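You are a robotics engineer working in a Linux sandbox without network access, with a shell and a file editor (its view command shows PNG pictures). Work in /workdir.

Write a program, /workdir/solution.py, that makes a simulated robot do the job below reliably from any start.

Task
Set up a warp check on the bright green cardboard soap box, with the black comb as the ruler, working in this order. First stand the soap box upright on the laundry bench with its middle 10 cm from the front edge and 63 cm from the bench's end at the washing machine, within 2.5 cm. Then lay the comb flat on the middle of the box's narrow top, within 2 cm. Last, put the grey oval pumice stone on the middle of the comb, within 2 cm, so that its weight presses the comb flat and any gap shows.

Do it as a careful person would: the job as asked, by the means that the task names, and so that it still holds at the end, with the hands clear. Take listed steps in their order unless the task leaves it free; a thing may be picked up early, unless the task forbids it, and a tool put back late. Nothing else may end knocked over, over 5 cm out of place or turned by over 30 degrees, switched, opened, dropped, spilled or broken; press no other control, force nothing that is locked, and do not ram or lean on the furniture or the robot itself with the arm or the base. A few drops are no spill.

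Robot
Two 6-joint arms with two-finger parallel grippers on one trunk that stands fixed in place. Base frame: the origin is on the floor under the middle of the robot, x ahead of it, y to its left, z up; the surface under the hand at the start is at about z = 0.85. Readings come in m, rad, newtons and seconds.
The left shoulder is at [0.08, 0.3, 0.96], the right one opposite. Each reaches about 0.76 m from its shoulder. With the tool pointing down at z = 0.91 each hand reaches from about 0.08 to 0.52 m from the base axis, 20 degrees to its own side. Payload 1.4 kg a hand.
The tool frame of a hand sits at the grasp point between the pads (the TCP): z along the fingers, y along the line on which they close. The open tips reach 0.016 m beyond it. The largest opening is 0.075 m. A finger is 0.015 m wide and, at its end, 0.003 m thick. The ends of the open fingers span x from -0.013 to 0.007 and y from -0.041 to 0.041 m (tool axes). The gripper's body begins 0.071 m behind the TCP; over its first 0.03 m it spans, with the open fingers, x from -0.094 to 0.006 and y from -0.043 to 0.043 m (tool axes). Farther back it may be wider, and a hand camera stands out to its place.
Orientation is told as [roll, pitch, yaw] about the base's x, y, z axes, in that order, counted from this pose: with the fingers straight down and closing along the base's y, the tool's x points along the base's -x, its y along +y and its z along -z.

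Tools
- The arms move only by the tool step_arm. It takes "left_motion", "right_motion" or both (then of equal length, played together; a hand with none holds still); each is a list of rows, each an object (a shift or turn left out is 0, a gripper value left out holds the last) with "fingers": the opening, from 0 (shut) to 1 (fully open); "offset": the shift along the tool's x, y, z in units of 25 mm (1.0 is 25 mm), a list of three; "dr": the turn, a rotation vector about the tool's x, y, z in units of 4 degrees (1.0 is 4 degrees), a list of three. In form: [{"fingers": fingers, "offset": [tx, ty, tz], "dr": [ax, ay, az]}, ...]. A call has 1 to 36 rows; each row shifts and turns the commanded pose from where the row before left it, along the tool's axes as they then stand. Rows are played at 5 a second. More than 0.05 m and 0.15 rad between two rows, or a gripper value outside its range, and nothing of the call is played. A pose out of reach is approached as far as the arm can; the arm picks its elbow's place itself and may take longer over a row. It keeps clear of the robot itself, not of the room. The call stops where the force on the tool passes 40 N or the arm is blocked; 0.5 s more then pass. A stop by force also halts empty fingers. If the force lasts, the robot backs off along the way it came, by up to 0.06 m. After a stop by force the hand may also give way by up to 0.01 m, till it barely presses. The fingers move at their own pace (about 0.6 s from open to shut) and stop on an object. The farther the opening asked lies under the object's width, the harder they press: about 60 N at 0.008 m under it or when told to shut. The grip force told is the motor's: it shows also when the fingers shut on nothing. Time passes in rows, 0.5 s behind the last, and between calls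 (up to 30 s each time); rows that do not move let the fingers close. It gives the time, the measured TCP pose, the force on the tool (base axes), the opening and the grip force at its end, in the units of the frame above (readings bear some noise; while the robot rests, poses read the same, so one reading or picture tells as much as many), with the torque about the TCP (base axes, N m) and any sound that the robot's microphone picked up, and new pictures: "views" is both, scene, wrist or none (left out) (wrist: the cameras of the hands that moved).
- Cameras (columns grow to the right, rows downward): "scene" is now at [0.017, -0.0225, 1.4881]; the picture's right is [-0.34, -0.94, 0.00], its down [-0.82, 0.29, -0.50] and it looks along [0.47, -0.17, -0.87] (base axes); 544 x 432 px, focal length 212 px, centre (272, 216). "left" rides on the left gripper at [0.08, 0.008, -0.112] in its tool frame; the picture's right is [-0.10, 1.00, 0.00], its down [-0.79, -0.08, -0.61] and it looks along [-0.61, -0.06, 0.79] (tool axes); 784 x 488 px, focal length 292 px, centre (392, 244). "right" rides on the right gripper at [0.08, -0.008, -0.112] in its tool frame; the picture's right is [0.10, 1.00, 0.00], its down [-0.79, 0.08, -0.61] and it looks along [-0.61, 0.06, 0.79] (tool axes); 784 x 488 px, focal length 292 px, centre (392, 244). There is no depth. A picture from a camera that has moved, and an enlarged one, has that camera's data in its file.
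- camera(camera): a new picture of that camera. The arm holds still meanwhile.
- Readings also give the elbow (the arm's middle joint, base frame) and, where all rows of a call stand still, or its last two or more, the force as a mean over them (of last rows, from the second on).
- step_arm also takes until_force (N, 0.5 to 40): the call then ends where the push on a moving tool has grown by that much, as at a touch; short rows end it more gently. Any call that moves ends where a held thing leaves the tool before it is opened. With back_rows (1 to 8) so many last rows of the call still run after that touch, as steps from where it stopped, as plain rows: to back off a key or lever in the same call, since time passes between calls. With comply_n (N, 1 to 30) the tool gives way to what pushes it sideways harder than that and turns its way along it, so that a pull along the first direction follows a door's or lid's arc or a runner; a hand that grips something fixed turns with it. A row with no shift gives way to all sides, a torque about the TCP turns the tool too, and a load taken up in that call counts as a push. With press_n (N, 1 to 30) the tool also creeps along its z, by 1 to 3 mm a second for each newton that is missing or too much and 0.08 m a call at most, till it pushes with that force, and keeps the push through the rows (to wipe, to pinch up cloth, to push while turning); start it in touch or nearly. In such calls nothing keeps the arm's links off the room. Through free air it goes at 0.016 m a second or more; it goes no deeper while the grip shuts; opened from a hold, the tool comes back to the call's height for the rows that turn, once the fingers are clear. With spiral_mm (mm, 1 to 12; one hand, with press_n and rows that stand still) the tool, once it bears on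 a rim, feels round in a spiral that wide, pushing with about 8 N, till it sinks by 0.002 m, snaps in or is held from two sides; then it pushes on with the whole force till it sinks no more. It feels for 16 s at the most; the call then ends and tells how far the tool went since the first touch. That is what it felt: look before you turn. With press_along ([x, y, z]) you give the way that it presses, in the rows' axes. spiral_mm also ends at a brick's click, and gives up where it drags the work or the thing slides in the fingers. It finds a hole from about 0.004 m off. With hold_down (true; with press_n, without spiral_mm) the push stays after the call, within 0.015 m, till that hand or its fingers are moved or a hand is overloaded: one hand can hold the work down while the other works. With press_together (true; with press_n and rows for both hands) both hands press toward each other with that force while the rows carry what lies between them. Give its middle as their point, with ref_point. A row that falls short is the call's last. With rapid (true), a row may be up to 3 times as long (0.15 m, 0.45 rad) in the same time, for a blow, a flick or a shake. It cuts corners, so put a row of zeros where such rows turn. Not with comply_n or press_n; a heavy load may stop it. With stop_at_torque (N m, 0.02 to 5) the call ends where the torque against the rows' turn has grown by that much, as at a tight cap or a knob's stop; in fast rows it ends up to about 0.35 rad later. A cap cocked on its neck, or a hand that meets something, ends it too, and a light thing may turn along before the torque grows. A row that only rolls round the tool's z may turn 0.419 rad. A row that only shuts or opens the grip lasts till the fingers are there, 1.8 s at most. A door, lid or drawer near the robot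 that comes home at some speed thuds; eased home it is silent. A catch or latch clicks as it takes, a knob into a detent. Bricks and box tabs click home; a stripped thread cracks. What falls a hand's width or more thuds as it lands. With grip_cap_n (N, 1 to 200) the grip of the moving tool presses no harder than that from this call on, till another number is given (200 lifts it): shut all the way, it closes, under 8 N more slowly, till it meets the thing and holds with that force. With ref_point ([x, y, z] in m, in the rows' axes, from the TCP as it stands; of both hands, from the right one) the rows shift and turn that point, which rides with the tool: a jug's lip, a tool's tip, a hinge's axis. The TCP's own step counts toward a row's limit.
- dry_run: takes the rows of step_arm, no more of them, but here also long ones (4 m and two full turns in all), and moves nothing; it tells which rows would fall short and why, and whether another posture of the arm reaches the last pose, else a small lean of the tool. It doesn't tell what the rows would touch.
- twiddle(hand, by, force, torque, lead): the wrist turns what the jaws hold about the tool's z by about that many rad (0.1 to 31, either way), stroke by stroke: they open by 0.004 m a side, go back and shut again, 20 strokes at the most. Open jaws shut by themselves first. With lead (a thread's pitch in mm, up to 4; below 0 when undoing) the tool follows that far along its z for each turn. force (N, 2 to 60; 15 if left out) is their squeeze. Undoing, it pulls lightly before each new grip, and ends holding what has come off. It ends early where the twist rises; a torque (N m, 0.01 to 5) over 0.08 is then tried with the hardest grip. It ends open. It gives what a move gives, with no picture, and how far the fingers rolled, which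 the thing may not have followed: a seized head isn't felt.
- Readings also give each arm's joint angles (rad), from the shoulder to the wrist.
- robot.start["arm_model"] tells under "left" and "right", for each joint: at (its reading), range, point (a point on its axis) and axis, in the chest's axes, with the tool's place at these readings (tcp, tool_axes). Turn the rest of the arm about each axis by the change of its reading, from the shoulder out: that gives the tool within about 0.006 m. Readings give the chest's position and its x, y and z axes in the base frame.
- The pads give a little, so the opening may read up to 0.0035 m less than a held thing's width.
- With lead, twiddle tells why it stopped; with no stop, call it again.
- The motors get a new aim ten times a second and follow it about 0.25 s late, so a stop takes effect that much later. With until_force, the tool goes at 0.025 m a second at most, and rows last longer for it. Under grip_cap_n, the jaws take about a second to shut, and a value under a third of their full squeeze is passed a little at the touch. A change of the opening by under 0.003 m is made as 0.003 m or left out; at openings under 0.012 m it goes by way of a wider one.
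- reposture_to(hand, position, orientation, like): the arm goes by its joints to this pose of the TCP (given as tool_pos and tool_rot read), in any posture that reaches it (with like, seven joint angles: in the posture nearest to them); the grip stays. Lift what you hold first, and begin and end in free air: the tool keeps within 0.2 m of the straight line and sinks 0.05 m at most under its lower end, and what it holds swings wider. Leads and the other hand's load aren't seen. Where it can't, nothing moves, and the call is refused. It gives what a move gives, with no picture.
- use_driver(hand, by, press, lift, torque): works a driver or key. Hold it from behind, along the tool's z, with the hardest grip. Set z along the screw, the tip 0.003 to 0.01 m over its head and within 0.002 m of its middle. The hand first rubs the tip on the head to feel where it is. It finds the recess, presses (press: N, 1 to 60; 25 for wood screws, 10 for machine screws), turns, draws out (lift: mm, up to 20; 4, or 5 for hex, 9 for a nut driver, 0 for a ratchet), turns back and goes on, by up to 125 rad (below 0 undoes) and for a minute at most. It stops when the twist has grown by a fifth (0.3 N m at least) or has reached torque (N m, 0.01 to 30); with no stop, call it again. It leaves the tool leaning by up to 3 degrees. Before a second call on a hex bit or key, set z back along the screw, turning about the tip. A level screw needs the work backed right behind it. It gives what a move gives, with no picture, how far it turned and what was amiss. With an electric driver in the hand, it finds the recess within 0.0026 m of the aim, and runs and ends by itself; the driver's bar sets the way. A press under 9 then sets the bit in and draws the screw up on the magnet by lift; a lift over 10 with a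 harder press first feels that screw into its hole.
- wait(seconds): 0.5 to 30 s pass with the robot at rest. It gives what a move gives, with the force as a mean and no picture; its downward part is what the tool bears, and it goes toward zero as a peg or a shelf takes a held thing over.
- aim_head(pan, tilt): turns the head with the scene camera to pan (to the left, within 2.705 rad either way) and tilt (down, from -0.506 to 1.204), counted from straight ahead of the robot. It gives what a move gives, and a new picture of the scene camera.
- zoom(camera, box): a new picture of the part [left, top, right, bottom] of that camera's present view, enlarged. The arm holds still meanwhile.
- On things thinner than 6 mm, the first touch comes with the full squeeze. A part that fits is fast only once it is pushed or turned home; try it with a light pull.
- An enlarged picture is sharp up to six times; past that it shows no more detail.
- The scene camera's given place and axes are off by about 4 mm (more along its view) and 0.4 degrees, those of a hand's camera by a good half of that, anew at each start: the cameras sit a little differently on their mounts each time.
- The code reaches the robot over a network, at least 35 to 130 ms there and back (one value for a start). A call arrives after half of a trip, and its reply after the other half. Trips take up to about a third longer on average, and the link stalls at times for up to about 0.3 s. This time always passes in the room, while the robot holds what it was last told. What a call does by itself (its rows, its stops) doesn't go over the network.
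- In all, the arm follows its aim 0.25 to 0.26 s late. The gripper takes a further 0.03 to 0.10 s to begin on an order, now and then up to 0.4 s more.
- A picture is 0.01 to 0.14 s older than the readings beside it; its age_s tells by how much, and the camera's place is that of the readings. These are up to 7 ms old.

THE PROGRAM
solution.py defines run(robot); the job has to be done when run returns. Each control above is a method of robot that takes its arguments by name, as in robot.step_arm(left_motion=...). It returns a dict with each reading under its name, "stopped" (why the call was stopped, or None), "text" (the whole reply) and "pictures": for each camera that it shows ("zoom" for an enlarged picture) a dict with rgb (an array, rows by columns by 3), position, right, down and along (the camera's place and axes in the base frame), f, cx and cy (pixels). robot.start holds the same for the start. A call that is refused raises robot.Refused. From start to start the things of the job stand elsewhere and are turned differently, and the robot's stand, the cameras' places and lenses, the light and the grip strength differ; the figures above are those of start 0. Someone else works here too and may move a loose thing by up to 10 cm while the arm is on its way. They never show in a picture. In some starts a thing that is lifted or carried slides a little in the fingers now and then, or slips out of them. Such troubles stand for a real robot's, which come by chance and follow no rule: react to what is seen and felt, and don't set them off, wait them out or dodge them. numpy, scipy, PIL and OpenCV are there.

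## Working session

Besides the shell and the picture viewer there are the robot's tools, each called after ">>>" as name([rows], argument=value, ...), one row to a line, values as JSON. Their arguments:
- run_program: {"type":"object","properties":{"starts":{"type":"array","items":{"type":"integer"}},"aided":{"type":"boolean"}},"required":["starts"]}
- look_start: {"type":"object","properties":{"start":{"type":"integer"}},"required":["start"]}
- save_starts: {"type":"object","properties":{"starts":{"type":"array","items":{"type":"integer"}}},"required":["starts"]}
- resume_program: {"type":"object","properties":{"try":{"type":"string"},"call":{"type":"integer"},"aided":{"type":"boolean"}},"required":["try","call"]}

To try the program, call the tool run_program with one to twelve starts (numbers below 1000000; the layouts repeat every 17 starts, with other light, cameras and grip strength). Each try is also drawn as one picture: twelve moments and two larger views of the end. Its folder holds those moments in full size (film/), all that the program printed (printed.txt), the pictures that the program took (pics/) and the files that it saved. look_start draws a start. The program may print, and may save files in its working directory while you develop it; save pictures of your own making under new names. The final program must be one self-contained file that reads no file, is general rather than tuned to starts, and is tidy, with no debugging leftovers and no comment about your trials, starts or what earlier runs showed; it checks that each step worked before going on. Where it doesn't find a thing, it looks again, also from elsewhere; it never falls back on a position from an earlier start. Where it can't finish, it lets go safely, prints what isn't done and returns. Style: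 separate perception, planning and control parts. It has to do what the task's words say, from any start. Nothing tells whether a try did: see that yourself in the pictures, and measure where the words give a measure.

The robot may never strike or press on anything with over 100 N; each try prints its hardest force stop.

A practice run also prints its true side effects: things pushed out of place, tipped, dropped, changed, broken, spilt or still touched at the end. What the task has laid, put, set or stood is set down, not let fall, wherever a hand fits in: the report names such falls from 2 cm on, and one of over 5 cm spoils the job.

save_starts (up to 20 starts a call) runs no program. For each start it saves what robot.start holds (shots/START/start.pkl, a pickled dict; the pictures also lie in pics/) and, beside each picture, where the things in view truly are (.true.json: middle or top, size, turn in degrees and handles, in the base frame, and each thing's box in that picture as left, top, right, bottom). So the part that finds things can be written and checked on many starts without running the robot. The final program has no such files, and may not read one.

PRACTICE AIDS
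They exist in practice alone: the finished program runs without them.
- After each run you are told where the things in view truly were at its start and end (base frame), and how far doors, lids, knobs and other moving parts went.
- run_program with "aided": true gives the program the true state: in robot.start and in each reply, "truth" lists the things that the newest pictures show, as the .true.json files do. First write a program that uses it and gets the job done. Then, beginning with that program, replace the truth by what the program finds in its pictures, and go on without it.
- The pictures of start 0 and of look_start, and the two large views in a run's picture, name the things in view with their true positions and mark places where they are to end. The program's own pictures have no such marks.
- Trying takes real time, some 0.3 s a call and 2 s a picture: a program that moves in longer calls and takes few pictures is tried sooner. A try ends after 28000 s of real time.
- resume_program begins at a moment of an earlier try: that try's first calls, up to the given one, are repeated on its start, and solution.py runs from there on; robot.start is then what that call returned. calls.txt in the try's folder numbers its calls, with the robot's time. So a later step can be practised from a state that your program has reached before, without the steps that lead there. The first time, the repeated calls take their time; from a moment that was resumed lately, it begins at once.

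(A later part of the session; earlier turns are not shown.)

```bash
cd /workdir && ls && wc -l src/*.py
```

```text
build.py
dbgdraw.py
dbgtail.py
ed.py
fv.py
lg.sh
lib.py
mont.py
pics
probe2.py
reg1.py
runs
shots
sol_keep.py
solution.py
src
src_v1
start0
t1.py
t10.py
t11.py
t12.py
t13.py
t14.py
t15.py
t2.py
t3.py
t4.py
t5.py
t6.py
t7.py
t8.py
t9.py
tab.py
v
  145 src/a_head.py
  249 src/b_views.py
  358 src/c_things.py
  302 src/d_plan.py
  179 src/e_control.py
  294 src/f_job.py
 1527 total
```

```bash
cd /workdir && cat src/a_head.py src/b_views.py src/c_things.py
```

```text
"""Warp check: stand the soap box at its mark, lay the comb on it, weigh it with the pumice.

The head camera maps the veins of the bench top. Matching a hand camera's picture to that
map gives the hand's true pose, which the motor readings miss by some degrees.
"""
import contextlib
import itertools
from collections import namedtuple
from dataclasses import dataclass, replace

import cv2
import numpy as np
from scipy import linalg, ndimage
from scipy.optimize import least_squares
from scipy.spatial.transform import Rotation

# ======================================================================================
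# The job and its geometry (metres, radians, newtons)
# ======================================================================================

BENCH_Z = 0.85
FROM_FRONT = 0.10
FROM_END = 0.63

HANDS = ("right", "left")
MAX_OPENING = 0.075
TOOL_DOWN = np.diag([-1.0, 1.0, -1.0])
UP = np.array([0.0, 0.0, 1.0])


def turn(rotation_vector):
    return Rotation.from_rotvec(rotation_vector).as_matrix()


def turn_of(matrix):
    return Rotation.from_matrix(matrix).as_rotvec()


def wrap_half(angle):
    """The same line's direction within a quarter turn of zero."""
    return (angle + np.pi / 2) % np.pi - np.pi / 2


@dataclass(frozen=True)
class Pose:
    R: np.ndarray
    p: np.ndarray

    @staticmethod
    def level(x, y, z, yaw):
        return Pose(turn([0, 0, yaw]), np.array([x, y, z], float))

    def __matmul__(self, other):
        return Pose(self.R @ other.R, self.R @ other.p + self.p)

    def inverse(self):
        return Pose(self.R.T, -self.R.T @ self.p)

    def apply(self, points):
        return np.asarray(points) @ self.R.T + self.p

    def shifted(self, shift):
        return Pose(self.R, self.p + shift)

    def nudged(self, step):
        """Shifted by step[:3] and turned in place by step[3:], both in the outer axes."""
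        return Pose(turn(step[3:]) @ self.R, self.p + step[:3])

    def step_to(self, other):
        return np.r_[other.p - self.p, turn_of(other.R @ self.R.T)]

    @property
    def yaw(self):
        return np.arctan2(self.R[1, 0], self.R[0, 0])


IDENTITY = Pose(np.eye(3), np.zeros(3))


def block(xs, ys, zs):
    return np.array(list(itertools.product(xs, ys, zs)), float)


@dataclass(frozen=True, eq=False)
class Thing:
    """A convex thing; its x runs along its length and the fingers close along its y."""
    name: str
    size: np.ndarray
    shape: np.ndarray      # corner points, as fractions of the size
    opening: float         # of the fingers as they come down round it
    tip_height: float      # of the fingertips over its underside
    grip_force: float
    tolerance: float

    @property
    def points(self):
        return self.shape * self.size

    def rims(self, pose):
        """The bodies whose outlines show: the whole thing, and the dome of a domed one."""
        points = pose.apply(self.points)
        return [points, points[self.shape[:, 2] > 0]] if self.shape is DOMED_OVAL else [points]

    def bottom(self, pose):
        return pose.apply(self.points)[:, 2].min()

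    def top(self, pose):
        return pose.apply(self.points)[:, 2].max()


CUBOID = block(*[(-0.5, 0.5)] * 3)
DOMED_OVAL = np.array([(r * np.cos(a), r * np.sin(a), z)
                       for r, z in ((0.43, -0.5), (0.49, -0.27), (0.496, 0.12), (0.34, 0.5))
                       for a in np.linspace(0, 2 * np.pi, 20, endpoint=False)])

BOX = Thing("soap box", np.array([0.085, 0.034, 0.058]), CUBOID,
            opening=0.064, tip_height=0.020, grip_force=12, tolerance=0.025)
COMB = Thing("comb", np.array([0.166, 0.034, 0.004]), CUBOID,
             opening=0.050, tip_height=0.0005, grip_force=20, tolerance=0.02)
STONE = Thing("pumice stone", np.array([0.086, 0.052, 0.028]), DOMED_OVAL,
              opening=0.075, tip_height=0.003, grip_force=20, tolerance=0.02)
STACK = (BOX, COMB, STONE)

TIP = np.array([0.005, 0.0, 0.016])
FINGER_LEAN = np.radians(22)


def tip_marks(opening):
    """The two fingertips, in the tool's axes, as the hand's camera sees them."""
    return np.array([[0.007, side * (opening / 2 + 0.0018), 0.015] for side in (-1, 1)])


def hand_parts(opening):
    """Corner points of the fingers, the rail and the motor in the tool's axes."""
    profile = ((0.007, 0.016, 0.004), (0.001, 0.015, 0.004), (0.009, -0.039, 0.021),
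               (-0.040, -0.031, 0.018), (0.010, -0.071, 0.027), (-0.060, -0.071, 0.027))
    fingers = [np.array([(x, side * (opening / 2 + y), z) for x, z, thickness in profile
                         for y in (0, thickness)]) for side in (-1, 1)]
    return fingers + [block((-0.094, 0.010), (-0.055, 0.055), (-0.101, -0.060)),
                      block((-0.080, -0.010), (-0.035, 0.035), (-0.20, -0.10))]


HAND_CAMERA = block((0.068, 0.104), (-0.024, 0.024), (-0.138, -0.102))


# ======================================================================================
# Perception: cameras and the bench top
# ======================================================================================

CELL = 0.001


@dataclass(frozen=True)
class View:
    """A picture and the pinhole camera (axes: right, down, along) that took it."""
    rgb: np.ndarray
    pose: Pose
    focal: float
    centre: np.ndarray

    @staticmethod
    def of(picture):
        axes = np.column_stack([picture[key] for key in ("right", "down", "along")])
        pose = Pose(turn(turn_of(axes)), np.array(picture["position"], float))
        centre = np.array([picture["cx"], picture["cy"]]) - 0.5
        return View(np.asarray(picture["rgb"]), pose, picture["f"], centre)

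    def at(self, pose):
        return replace(self, pose=pose)

    @property
    def size(self):
        return np.array(self.rgb.shape[1::-1])

    def project(self, points):
        local = self.pose.inverse().apply(points)
        return self.centre + self.focal * local[..., :2] / np.maximum(local[..., 2:], 0.005)

    def scale(self, point):
        """Pixels to the metre at that point."""
        return self.focal / max(self.pose.inverse().apply(point)[2], 0.05)

    def rays(self, pixels):
        flat = (np.asarray(pixels, float) - self.centre) / self.focal
        return np.concatenate([flat, np.ones_like(flat[..., :1])], -1) @ self.pose.R.T

    def ground(self, pixels, z=BENCH_Z):
        """Where the rays through these pixels meet the level plane at z."""
        rays = self.rays(pixels)
        return self.pose.p + rays * (z - self.pose.p[2]) / np.minimum(rays[..., 2:], -1e-3)


class Grid:
    """A raster on the bench top; rows run along x and columns along y."""

    def __init__(self, x0, x1, y0, y1):
        self.origin = np.round(np.array([x0, y0]) / CELL) * CELL
        self.shape = (round((x1 - x0) / CELL), round((y1 - y0) / CELL))

    def points(self, cells=None):
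        if cells is None:
            cells = np.stack(np.indices(self.shape), -1)
        xy = self.origin + np.asarray(cells) * CELL
        return np.concatenate([xy, np.full_like(xy[..., :1], BENCH_Z)], -1)

    def cells(self, points):
        return (np.asarray(points)[..., :2] - self.origin) / CELL

    def corners(self):
        return self.points(list(itertools.product((0, self.shape[0]), (0, self.shape[1]))))

    def rectify(self, view):
        """The picture as seen from straight above, and the cells that it covers."""
        pixels = np.clip(view.project(self.points()), -9, 9999).astype(np.float32)
        smooth = blur(view.rgb, 0.7)
        covered = ((pixels > 1) & (pixels < view.size - 2)).all(-1)
        return cv2.remap(smooth, pixels, None, cv2.INTER_LINEAR), covered


def blur(image, sigma):
    return cv2.GaussianBlur(image.astype(np.float32), (0, 0), sigma)


def grow(mask, radius):
    """The mask grown by so many pixels, or shrunk where the radius is negative."""
    disc = cv2.getStructuringElement(cv2.MORPH_ELLIPSE, (2 * abs(radius) + 1,) * 2)
    return (cv2.dilate if radius > 0 else cv2.erode)(mask.astype(np.uint8), disc) > 0


def tones(rgb):
    """Log brightness, warmth (red over blue) and greenness of each pixel."""
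    r, g, b = np.moveaxis(np.log(np.asarray(rgb, np.float32) + 0.5), -1, 0)
    return np.stack([(r + g + b) / 3, r - b, g - (r + b) / 2], -1)


def bench_tone(samples):
    """The commonest tone among pixels that mostly show the bench top."""
    samples = samples[::max(1, len(samples) // 20000)]
    samples = samples[samples[:, 0] > np.percentile(samples[:, 0], 85) - 0.6]
    tone = np.median(samples, 0)
    for _ in range(2):
        distance = np.linalg.norm(samples[:, 1:] - tone[1:], axis=1)
        tone = np.median(samples[distance <= np.percentile(distance, 60)], 0)
    return tone


def bench_like(relative):
    """Which tones, counted from the bench's own, may be its top in light or shade."""
    bright, warm, green = np.moveaxis(relative, -1, 0)
    return (bright > -0.7) & (np.abs(warm) < 0.2) & (np.abs(green) < 0.07)


def veins(rgb, covered):
    """The fine pattern of the bench top in a rectified picture; zero off the bare top."""
    if covered.sum() < 1000:
        return np.zeros(covered.shape, np.float32)
    tone = tones(blur(rgb, 1.0))
    bare = grow(covered & bench_like(tone - bench_tone(tone[covered])), -3)
    bright = tone[..., 0]
    pattern = bright - blur(bright * bare, 4.0) / np.maximum(blur(bare, 4.0), 1e-3)
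    return (np.tanh(pattern / 0.06) * bare).astype(np.float32)


def peak_of(scores):
    """The sub-pixel peak of a correlation surface, its height and its sharpness matrix."""
    i, j = np.unravel_index(scores.argmax(), scores.shape)
    if not (0 < i < scores.shape[0] - 1 and 0 < j < scores.shape[1] - 1):
        return None
    s = scores[i - 1:i + 2, j - 1:j + 2].astype(float)
    mixed = (s[0, 2] + s[2, 0] - s[0, 0] - s[2, 2]) / 4
    sharp = np.array([[2 * s[1, 1] - s[0, 1] - s[2, 1], mixed],
                      [mixed, 2 * s[1, 1] - s[1, 0] - s[1, 2]]])
    if np.linalg.det(sharp) < 1e-5:
        return None
    offset = np.linalg.solve(sharp, [(s[2, 1] - s[0, 1]) / 2, (s[1, 2] - s[1, 0]) / 2])
    return np.array([i, j]) + np.clip(offset, -1.5, 1.5), s[1, 1], sharp


def match_patches(moving, fixed, half, search, stride, least_score):
    """Cells of one vein pattern, their places in the other, and a 2 x 2 weight for each."""
    padded = np.pad(fixed, search)
    found = []
    for i, j in itertools.product(*(range(half, n - half, stride) for n in moving.shape)):
        patch = moving[i - half:i + half + 1, j - half:j + half + 1]
        window = padded[i - half:i + half + 2 * search + 1, j - half:j + half + 2 * search + 1]
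        if np.count_nonzero(patch) < 0.7 * patch.size or not window.any():
            continue
        peak = peak_of(cv2.matchTemplate(window, patch, cv2.TM_CCOEFF_NORMED))
        if peak and least_score < peak[1] < 1:
            place, score, sharp = peak
            weight = np.linalg.cholesky(sharp / (0.15 * (1.15 - score))).T
            found.append(((i, j), place - search + (i, j), weight))
    return [np.array(column, float) for column in zip(*found)] or [np.zeros((0, 2))] * 3


def weighted_gaps(weights, points, targets):
    """Gaps on the bench top, in about cells, with each patch's vague direction played down."""
    return np.einsum("nij,nj->ni", weights, (points - targets)[:, :2] / CELL)


def mount_offset(views, grid):
    """The head camera's offset on its mount, from views of one area at several head poses."""
    spread = np.r_[0.004, 0.004, 0.007, [np.radians(0.4)] * 3]
    offset = np.zeros(6)

    def corrected(step):
        return [view.at(view.pose @ IDENTITY.nudged(step)) for view in views]

    for search in (24, 5):
        now = corrected(offset)
        patterns = [veins(*grid.rectify(view)) for view in now]
        pairs = []
        for k in range(1, len(views)):
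            cells, places, weights = match_patches(patterns[k], patterns[0], 20, search, 20, 0.55)
            if len(cells) >= 12:
                pairs.append((k, now[k].project(grid.points(cells)),
                              now[0].project(grid.points(places)), weights))

        def misfit(step):
            trial = corrected(step)
            gaps = [weighted_gaps(weights, trial[k].ground(own), trial[0].ground(first)).ravel()
                    for k, own, first, weights in pairs]
            return np.concatenate(gaps + [0.5 * step / spread])

        offset = least_squares(misfit, offset, loss="soft_l1", f_scale=0.5, x_scale=spread).x
    return IDENTITY.nudged(offset)


class BenchMap:
    """The bench top from above, put together from head pictures."""

    def __init__(self, bench):
        self.bench = bench
        self.grid = Grid(0.15, 0.9, -0.8, 0.7)
        self.pattern = np.zeros(self.grid.shape, np.float32)
        self.count = np.zeros(self.grid.shape, np.float32)

    def veins(self, grid, view):
        """The pattern on the top itself, where the camera doesn't look at it too flatly."""
        rgb, covered = grid.rectify(view)
        points = grid.points()
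        steep = np.linalg.norm(points - view.pose.p, axis=-1) < 3.2 * (view.pose.p[2] - BENCH_Z)
        return veins(rgb, covered & steep & (self.bench.depth(points) > 0.003))

    def add(self, view):
        pattern = self.veins(self.grid, view)
        seen = pattern != 0
        self.count += seen
        self.pattern[seen] += (pattern - self.pattern)[seen] / self.count[seen]

    def crop(self, grid):
        i, j = np.round(self.grid.cells(grid.origin))
        shift = np.float32([[1, 0, -j], [0, 1, -i]])
        return cv2.warpAffine(self.pattern, shift, grid.shape[::-1], flags=cv2.INTER_NEAREST)

    def locate(self, view, doubt):
        """The true pose of a hand camera that is within about doubt of view.pose, or None."""
        guess = view.pose
        x, y, _ = guess.p + 0.12 * guess.R[:, 2]
        grid = Grid(x - 0.22, x + 0.22, y - 0.26, y + 0.26)
        fixed = self.crop(grid)
        for half, search, slack in ((22, 36, 4.0), (18, 9, 1.5), (16, 4, 1.0)):
            if search > 4 and search * CELL > 9 * doubt:
                continue
            cells, places, weights = match_patches(self.veins(grid, view), fixed,
                                                   half, search, 14, 0.4)
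            if len(cells) < 12:
                return None
            pose, agreeing = fit_camera(view.at(guess), doubt, view.project(grid.points(cells)),
                                        grid.points(places), weights, slack)
            view = view.at(pose)
        trace("locate", len(cells), agreeing)  # DEBUG
        return view.pose if agreeing >= max(18, 0.6 * len(cells)) else None


def fit_camera(view, doubt, pixels, targets, weights, slack):
    """The camera pose that puts pixels on their bench points, and how many of them agree."""
    spread = doubt * np.array([1, 1, 1, 5, 5, 5])
    _, keep = cv2.findHomography(view.ground(pixels)[:, :2] / CELL, targets[:, :2] / CELL,
                                 cv2.RANSAC, 2 * slack, maxIters=5000)
< truncated lines 381-450 >
...:k + 11]
        if 0.1 < top - beyond < 0.5 and drops.argmax() == 4 and drops[4] > 0.15:
            return Bench(front @ IDENTITY.shifted([0, ys[k], 0]))
    return None


# ======================================================================================
# Perception: the things and the fingers
# ======================================================================================


def outline(view, points):
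    """A convex body's outline: its pixels, the outward normal of each side, its body points."""
    pixels = view.project(points)
    order = cv2.convexHull(pixels.astype(np.float32), returnPoints=False).ravel()
    sides = pixels[np.roll(order, -1)] - pixels[order]
    normals = sides[:, ::-1] * (1, -1) / np.linalg.norm(sides, axis=1)[:, None]
    return pixels[order], normals, points[order]


def stations(view, points, count):
    """Points of a convex body spread evenly along its outline, with the outline's normals."""
    pixels, normals, corners = outline(view, points)
    lengths = np.r_[0, np.linalg.norm(np.roll(pixels, -1, 0) - pixels, axis=1).cumsum()]
    marks = (np.arange(count) + 0.5) * lengths[-1] / count
    sides = np.searchsorted(lengths, marks) - 1
    ends = np.stack([sides, (sides + 1) % len(corners)])
    weights = np.abs(lengths[[sides + 1, sides]] - marks)
    weights *= np.array([view.scale(corner) for corner in corners])[ends]
    return (corners[ends] * (weights / weights.sum(0))[..., None]).sum(0), normals[sides]


def outside_by(view, points, pixels):
    """How many pixels each of these lies outside a body's outline."""
    corners, normals, _ = outline(view, points)
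    return (pixels @ normals.T - (corners * normals).sum(1)).max(1)


def silhouette(view, *bodies):
    mask = np.zeros(view.rgb.shape[:2], np.uint8)
    for points in bodies:
        corners = np.clip(outline(view, points)[0], -8000, 8000)
        cv2.fillConvexPoly(mask, np.round(corners * 4).astype(np.int32), 1, shift=2)
    return mask > 0


def ramp(values, zero, one):
    return np.clip((values - zero) / (one - zero), 0, 1).astype(np.float32)


def bench_colour(view):
    """The colour of the bench top in a picture that shows the work area."""
    pixels = np.stack(np.meshgrid(*(np.arange(0, n, 4) for n in view.size)), -1)
    x, y, _ = np.moveaxis(view.ground(pixels), -1, 0)
    on_bench = (x > 0.33) & (x < 0.75) & (np.abs(y) < 0.55)
    tone = tones(blur(view.rgb, 1.5)[::4, ::4])
    bright, warm, green = bench_tone(tone[on_bench] if on_bench.sum() > 200
                                     else tone.reshape(-1, 3))
    return np.exp(bright + np.array([1, 0, -1]) * warm / 2 + np.array([-1, 2, -1]) * green / 3)


def greenness(balanced):
    r, g, b = np.moveaxis(balanced, -1, 0)
    return (g - np.maximum(r, b)) / (g + 0.1)


def likeness(thing, view, near):
    """For each pixel, from 0 to 1, how much it looks like the thing at about that place."""
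    per_mm = view.scale(near) * 0.001
    balanced = (view.rgb + 0.5) / bench_colour(view)

    def filled(image, millimetres):
        width = 2 * round(millimetres * per_mm / 2) + 1
        disc = cv2.getStructuringElement(cv2.MORPH_ELLIPSE, (max(width, 3),) * 2)
        return cv2.morphologyEx(image, cv2.MORPH_CLOSE, disc)

    smooth = blur(balanced, 0.8)
    r, g, b = np.moveaxis(smooth, -1, 0)
    if thing is BOX:
        green = ramp(greenness(smooth), 0.03, 0.23)
        lettering = ramp(np.log((g + b) / (2 * r)), 0.04, 0.12)
        return np.maximum(filled(green, 3), filled(green, 16) * lettering)
    not_green = ramp(greenness(smooth), 0.33, 0.03)
    if thing is COMB:
        return filled(ramp(np.maximum(g, r), 0.6, 0.28) * not_green, 4)
    # The stone is only a little cooler in colour than the bench around it.
    red, _, blue = np.moveaxis(blur(balanced, max(1.2, per_mm)), -1, 0)
    warm = np.log(red / blue)
    plain = (g > 0.6) & (np.abs(warm) < 0.1) & (not_green > 0.8)
    small = [cv2.resize(np.float32(image), None, fx=1 / 8, fy=1 / 8, interpolation=cv2.INTER_AREA)
             for image in (warm * plain, plain)]
    total, count = (blur(image, 5 * per_mm) for image in small)
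    warm -= cv2.resize(total / (count + 0.01), tuple(view.size))
    return (ramp(warm, 0, -0.065) * ramp(warm, -0.35, -0.22) * not_green
            * ramp(g, 0.17, 0.26) * ramp(g, 1.15, 1.0))


class Edges:
    """How much each place of a picture looks like the rim of a thing that lies about at pose.

    covers are the corner points of the bodies that may hide it.
    """

    def __init__(self, thing, view, pose, covers):
        self.view = view
        points = pose.apply(thing.points)
        self.per_mm = max(1.0, view.scale(pose.p) * 0.001)
        self.hidden = grow(silhouette(view, *covers), 3)
        self.blind = np.float32(grow(self.hidden, round(2 * self.per_mm)))
        self.blind[[0, -1]] = self.blind[:, [0, -1]] = 1
        self.image = likeness(thing, view, max(points, key=view.scale) if thing is COMB else pose.p)
        sigma = 0.8 * self.per_mm
        self.slope = np.dstack(np.gradient(blur(self.image, sigma))[::-1]) * sigma * 5
        self.contrast = np.zeros_like(self.slope)
        if thing is STONE:
            # Its colour fades in the shade, but its rim stays a sharp step in brightness.
            self.slope *= 0.5
            self.contrast = np.dstack(np.gradient(tones(blur(view.rgb, 1.3))[..., 0])[::-1]) / 0.04

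    def strength(self, pixels, normals):
        """About 1 or more on a clear rim with these normals, and whether it is in sight."""
        slope, contrast = ((sample(image, pixels) * normals).sum(-1)
                           for image in (self.slope, self.contrast))
        return np.maximum(-slope, 0) + np.abs(contrast), sample(self.blind, pixels) == 0

    def scores(self, points, shifts):
        """How well the outline of a body lies on rims, for each of these shifts of the body."""
        places, normals = stations(self.view, points, 72)
        pixels = self.view.project(places + shifts[:, None])
        on, in_sight = self.strength(pixels, normals)
        inside, _ = self.strength(pixels - 3 * self.per_mm * normals, normals)
        gains = (np.tanh(on) - 0.4 * np.tanh(inside)) * in_sight
        return gains.sum(1) / (in_sight.sum(1) + 8)

    def nearest(self, points, millimetres):
        """Where the outline is in sight: the rim's pixel, whether it is clear, and the normal."""
        places, normals = stations(self.view, points, 120)
        places = self.view.project(places)
        offsets = np.linspace(-1, 1, 25)
        steps = (offsets * millimetres * self.per_mm)[:, None] * normals[:, None]
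        along = normals[:, None, ::-1] * (1, -1) * self.per_mm
        profiles = np.mean([self.strength(places[:, None] + steps + side * along,
                                          normals[:, None])[0] for side in (-1, 0, 1)], axis=0)
        peaks = profiles == ndimage.maximum_filter1d(profiles, 3)
        peaks[:, [0, -1]] = False
        ranks = np.tanh(profiles) * peaks * (1 - 0.5 * offsets ** 2)
        rows, best = np.arange(len(places)), ranks.argmax(1)
        in_sight = sample(self.blind, places[None])[0] == 0
        edges = places + steps[rows, best]
        return edges[in_sight], ranks[rows, best][in_sight] > 0.3, normals[in_sight]


# How far a guess may be off: three shifts and three turns.
RESTING = np.array([0.015, 0.015, 0, 0, 0, 0.2])
JUST_TAKEN = np.array([0.002, 0.001, 0.002, 0.02, 0.02, 0.05])
SLIDING = np.array([0.018, 0, 0.021, 0, 0.45, 0])

Fit = namedtuple("Fit", "pose support")


def scan(thing, edges, guess, free):
    """The best amounts, on a raster, of the two shifts and the turn that are free."""
    sweeps = np.linalg.norm(free[:3], axis=0) + np.linalg.norm(free[3:], axis=0) * thing.size[0] / 3
    first, second, turns = (np.linspace(-1, 1, 2 * round(sweep / 0.0016) + 1) for sweep in sweeps)
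    amounts = block(first, second, [0])
    scores = []
    for amount in turns:
        rims = thing.rims(guess.nudged(free[:, 2] * amount))
        scores.append(np.mean([edges.scores(rim, amounts @ free[:3].T) for rim in rims], axis=0)
                      - 0.06 * np.sqrt((amounts ** 2).sum(1) + amount ** 2))
    row, column = np.unravel_index(np.argmax(scores), np.shape(scores))
    return amounts[column] + (0, 0, turns[row])


def fit_outline(thing, view, guess, spread, covers, axes=np.eye(3)):
    """The thing's Fit near a guess, from its outline; None if the picture doesn't show it.

    spread tells how far the guess may be shifted along the axes and turned about them.
    """
    edges = Edges(thing, view, guess, covers)
    free = np.kron(np.eye(2), axes) @ np.diag(spread)[:, spread > 0]
    amounts = scan(thing, edges, guess, free) if free.shape[1] == 3 else np.zeros(free.shape[1])

    def rims(values):
        return thing.rims(guess.nudged(free @ values))

    def misfit(values, found):
        return np.concatenate([2 * values] + [outside_by(view, rim, pixels[clear]) / edges.per_mm
                                              for rim, (pixels, clear, _) in zip(rims(values), found)])

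    for millimetres in (3.5, 2.5, 2.5):
        found = [edges.nearest(rim, millimetres) for rim in rims(amounts)]
        amounts = least_squares(misfit, amounts, loss="cauchy", f_scale=0.7, args=(found,)).x
    pose = guess.nudged(free @ amounts)
    (pixels, clear, normals), body = found[0], rims(amounts)[0]
    agrees = clear & (np.abs(outside_by(view, body, pixels)) < 1.8 * edges.per_mm)
    share = agrees.sum() / max(len(agrees), 16)
    # The same share, on the sides of the outline where it is least.
    least = linalg.eigvalsh(*(n.T @ n + np.eye(2) for n in (normals[agrees], normals)))[0]
    inside = silhouette(view, body) & ~edges.hidden
    filled = edges.image[inside].sum() / max(inside.sum(), 1)
    good = share > 0.6 and least > 0.45 and filled > 0.6
    if thing is STONE:
        good = share > 0.75 and least > 0.6 and (filled > 0.35 or spread is SLIDING)
    trace("fit", thing, view, guess, pose, pixels[clear], edges.hidden, edges.image, agrees.sum(), len(pixels), filled, least, spread, axes, covers, good)  # DEBUG
    return Fit(pose, share * (1 + filled)) if good else None


def best_fit(fits):
    return max(filter(None, fits), key=lambda fit: fit.support, default=None)


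def search(thing, view, bench, covers):
    """Rough poses of whatever has the thing's colour and shape, best first.

    It may lie on the bench, or at the height that it has in the stack.
    """
    hidden = silhouette(view, *covers)
    centre = view.ground(view.centre)
    thin = round(0.22 * thing.size[1] * view.scale(centre))
    mask = (likeness(thing, view, centre) > 0.45) & ~hidden
    labels, count = ndimage.label(grow(grow(mask, 1), -1 - thin))
    balanced = view.rgb / bench_colour(view)
    raised = sum(other.size[2] for other in STACK[:STACK.index(thing)])
    found = []
    for label, surface in itertools.product(range(1, count + 1), {BENCH_Z, BENCH_Z + raised}):
        blob = grow(labels == label, thin)
        middle = np.array(ndimage.center_of_mass(blob))[::-1]
        place = view.ground(middle, surface + thing.size[2] / 2)
        colour = np.median(balanced[blob], axis=0)
        if (blob.sum() < 80 or not bench.in_work_area(place)
                or thing is BOX and greenness(colour) < 0.25
                or thing is STONE and colour.mean() < 0.42):
            continue
        poses = [Pose.level(*place, yaw) for yaw in np.radians(range(-90, 90, 6))]
        models = [silhouette(view, pose.apply(thing.points)) & ~hidden for pose in poses]
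        overlaps = np.array([(model & blob).sum() / (model | blob).sum() for model in models])
        peaks = overlaps == ndimage.maximum_filter1d(overlaps, 5, mode="wrap")
        found += [(overlaps[k], poses[k]) for k in np.flatnonzero(peaks & (overlaps > 0.35))]
    trace("search", thing.name, [round(float(f[0]), 2) for f in found])  # DEBUG
    return [pose for _, pose in sorted(found, key=lambda trial: -trial[0])]


def find_clutter(view, bench, known):
    """Blocks (pose, size) round all else that lies on the front part of the bench."""
    grid = Grid(0.2, 0.85, -0.6, 0.55)
    rgb, covered = grid.rectify(view)
    depth = bench.depth(grid.points())
    explained = sample(np.float32(grow(silhouette(view, *known), 5)), view.project(grid.points()))
    other = ~bench_like(tones(blur(rgb, 1.5)) - tones(bench_colour(view)))
    other &= covered & (depth > 0.01) & (depth < 0.42) & (explained == 0)
    contours, _ = cv2.findContours(np.uint8(other), cv2.RETR_EXTERNAL, cv2.CHAIN_APPROX_SIMPLE)
    blocks = []
    for contour in contours:
        if cv2.contourArea(contour) > 150:
            middle, sides, angle = cv2.minAreaRect(contour[:, 0, ::-1].copy())
            size = np.r_[sides, min(35, *sides)] * CELL
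            x, y, z = grid.points(middle)
            blocks.append((Pose.level(x, y, z + size[2] / 2, np.radians(angle)), size))
    return blocks


def looks_bare(view, footprint, covers):
    """Whether the part of a patch of the bench top that is in sight is free of the things."""
    patch = silhouette(view, footprint) & ~grow(silhouette(view, *covers), 8)
    taken = np.max([likeness(thing, view, footprint.mean(0)) for thing in STACK], axis=0) > 0.8
    trace("bare", int(patch.sum()), int((patch & grow(taken, -2)).sum()))  # DEBUG
    return (patch & grow(taken, -2)).sum() < max(0.1 * patch.sum(), 60)


def find_tip(view, guess):
    """The pixel of a fingertip near a guess, or None if it doesn't stand out cleanly."""
    half, fine = 24, 4
    u, v = np.round(guess).astype(int) - half
    grey = view.rgb[v:v + 2 * half + 12, u:u + 2 * half].mean(-1)
    grey = cv2.resize(blur(grey, 0.6), None, fx=fine, fy=fine, interpolation=cv2.INTER_CUBIC)
    finger, behind = np.percentile(grey, (8, 70))
    labels, _ = ndimage.label(grey < (finger + behind) / 2)
    if behind < 1.8 * finger or not labels[-1].any():
        return None
    blob = labels == np.bincount(labels[-1])[1:].argmax() + 1
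    widths = blob.sum(1) / fine
    top = np.argmax(widths >= 2.5)
    if not 2 * fine < top < len(widths) - 13 * fine:
        return None
    if not (7.5 < widths[top + 4 * fine] < 11.2 and 15 < widths[top + 12 * fine] < 20):
        return None
    column = np.flatnonzero(blob[top + 2 * fine]).mean()
    return np.array([u, v]) + (np.array([column, top]) + 0.5) / fine - 0.5


def camera_shift(view, opening):
    """How far a hand's camera sits from its stated place (view in tool axes), or None."""
    marks = tip_marks(opening)
    tips = [find_tip(view, pixel) for pixel in view.project(marks)]
    if any(tip is None for tip in tips):
        return None
    rays = view.rays(tips)
    depths = np.linalg.lstsq(np.c_[-rays[0], rays[1]], marks[1] - marks[0], rcond=None)[0]
    shifts = marks - view.pose.p - rays * depths[:, None]
    return shifts.mean(0) if np.linalg.norm(shifts[0] - shifts[1]) < 0.001 else None
```

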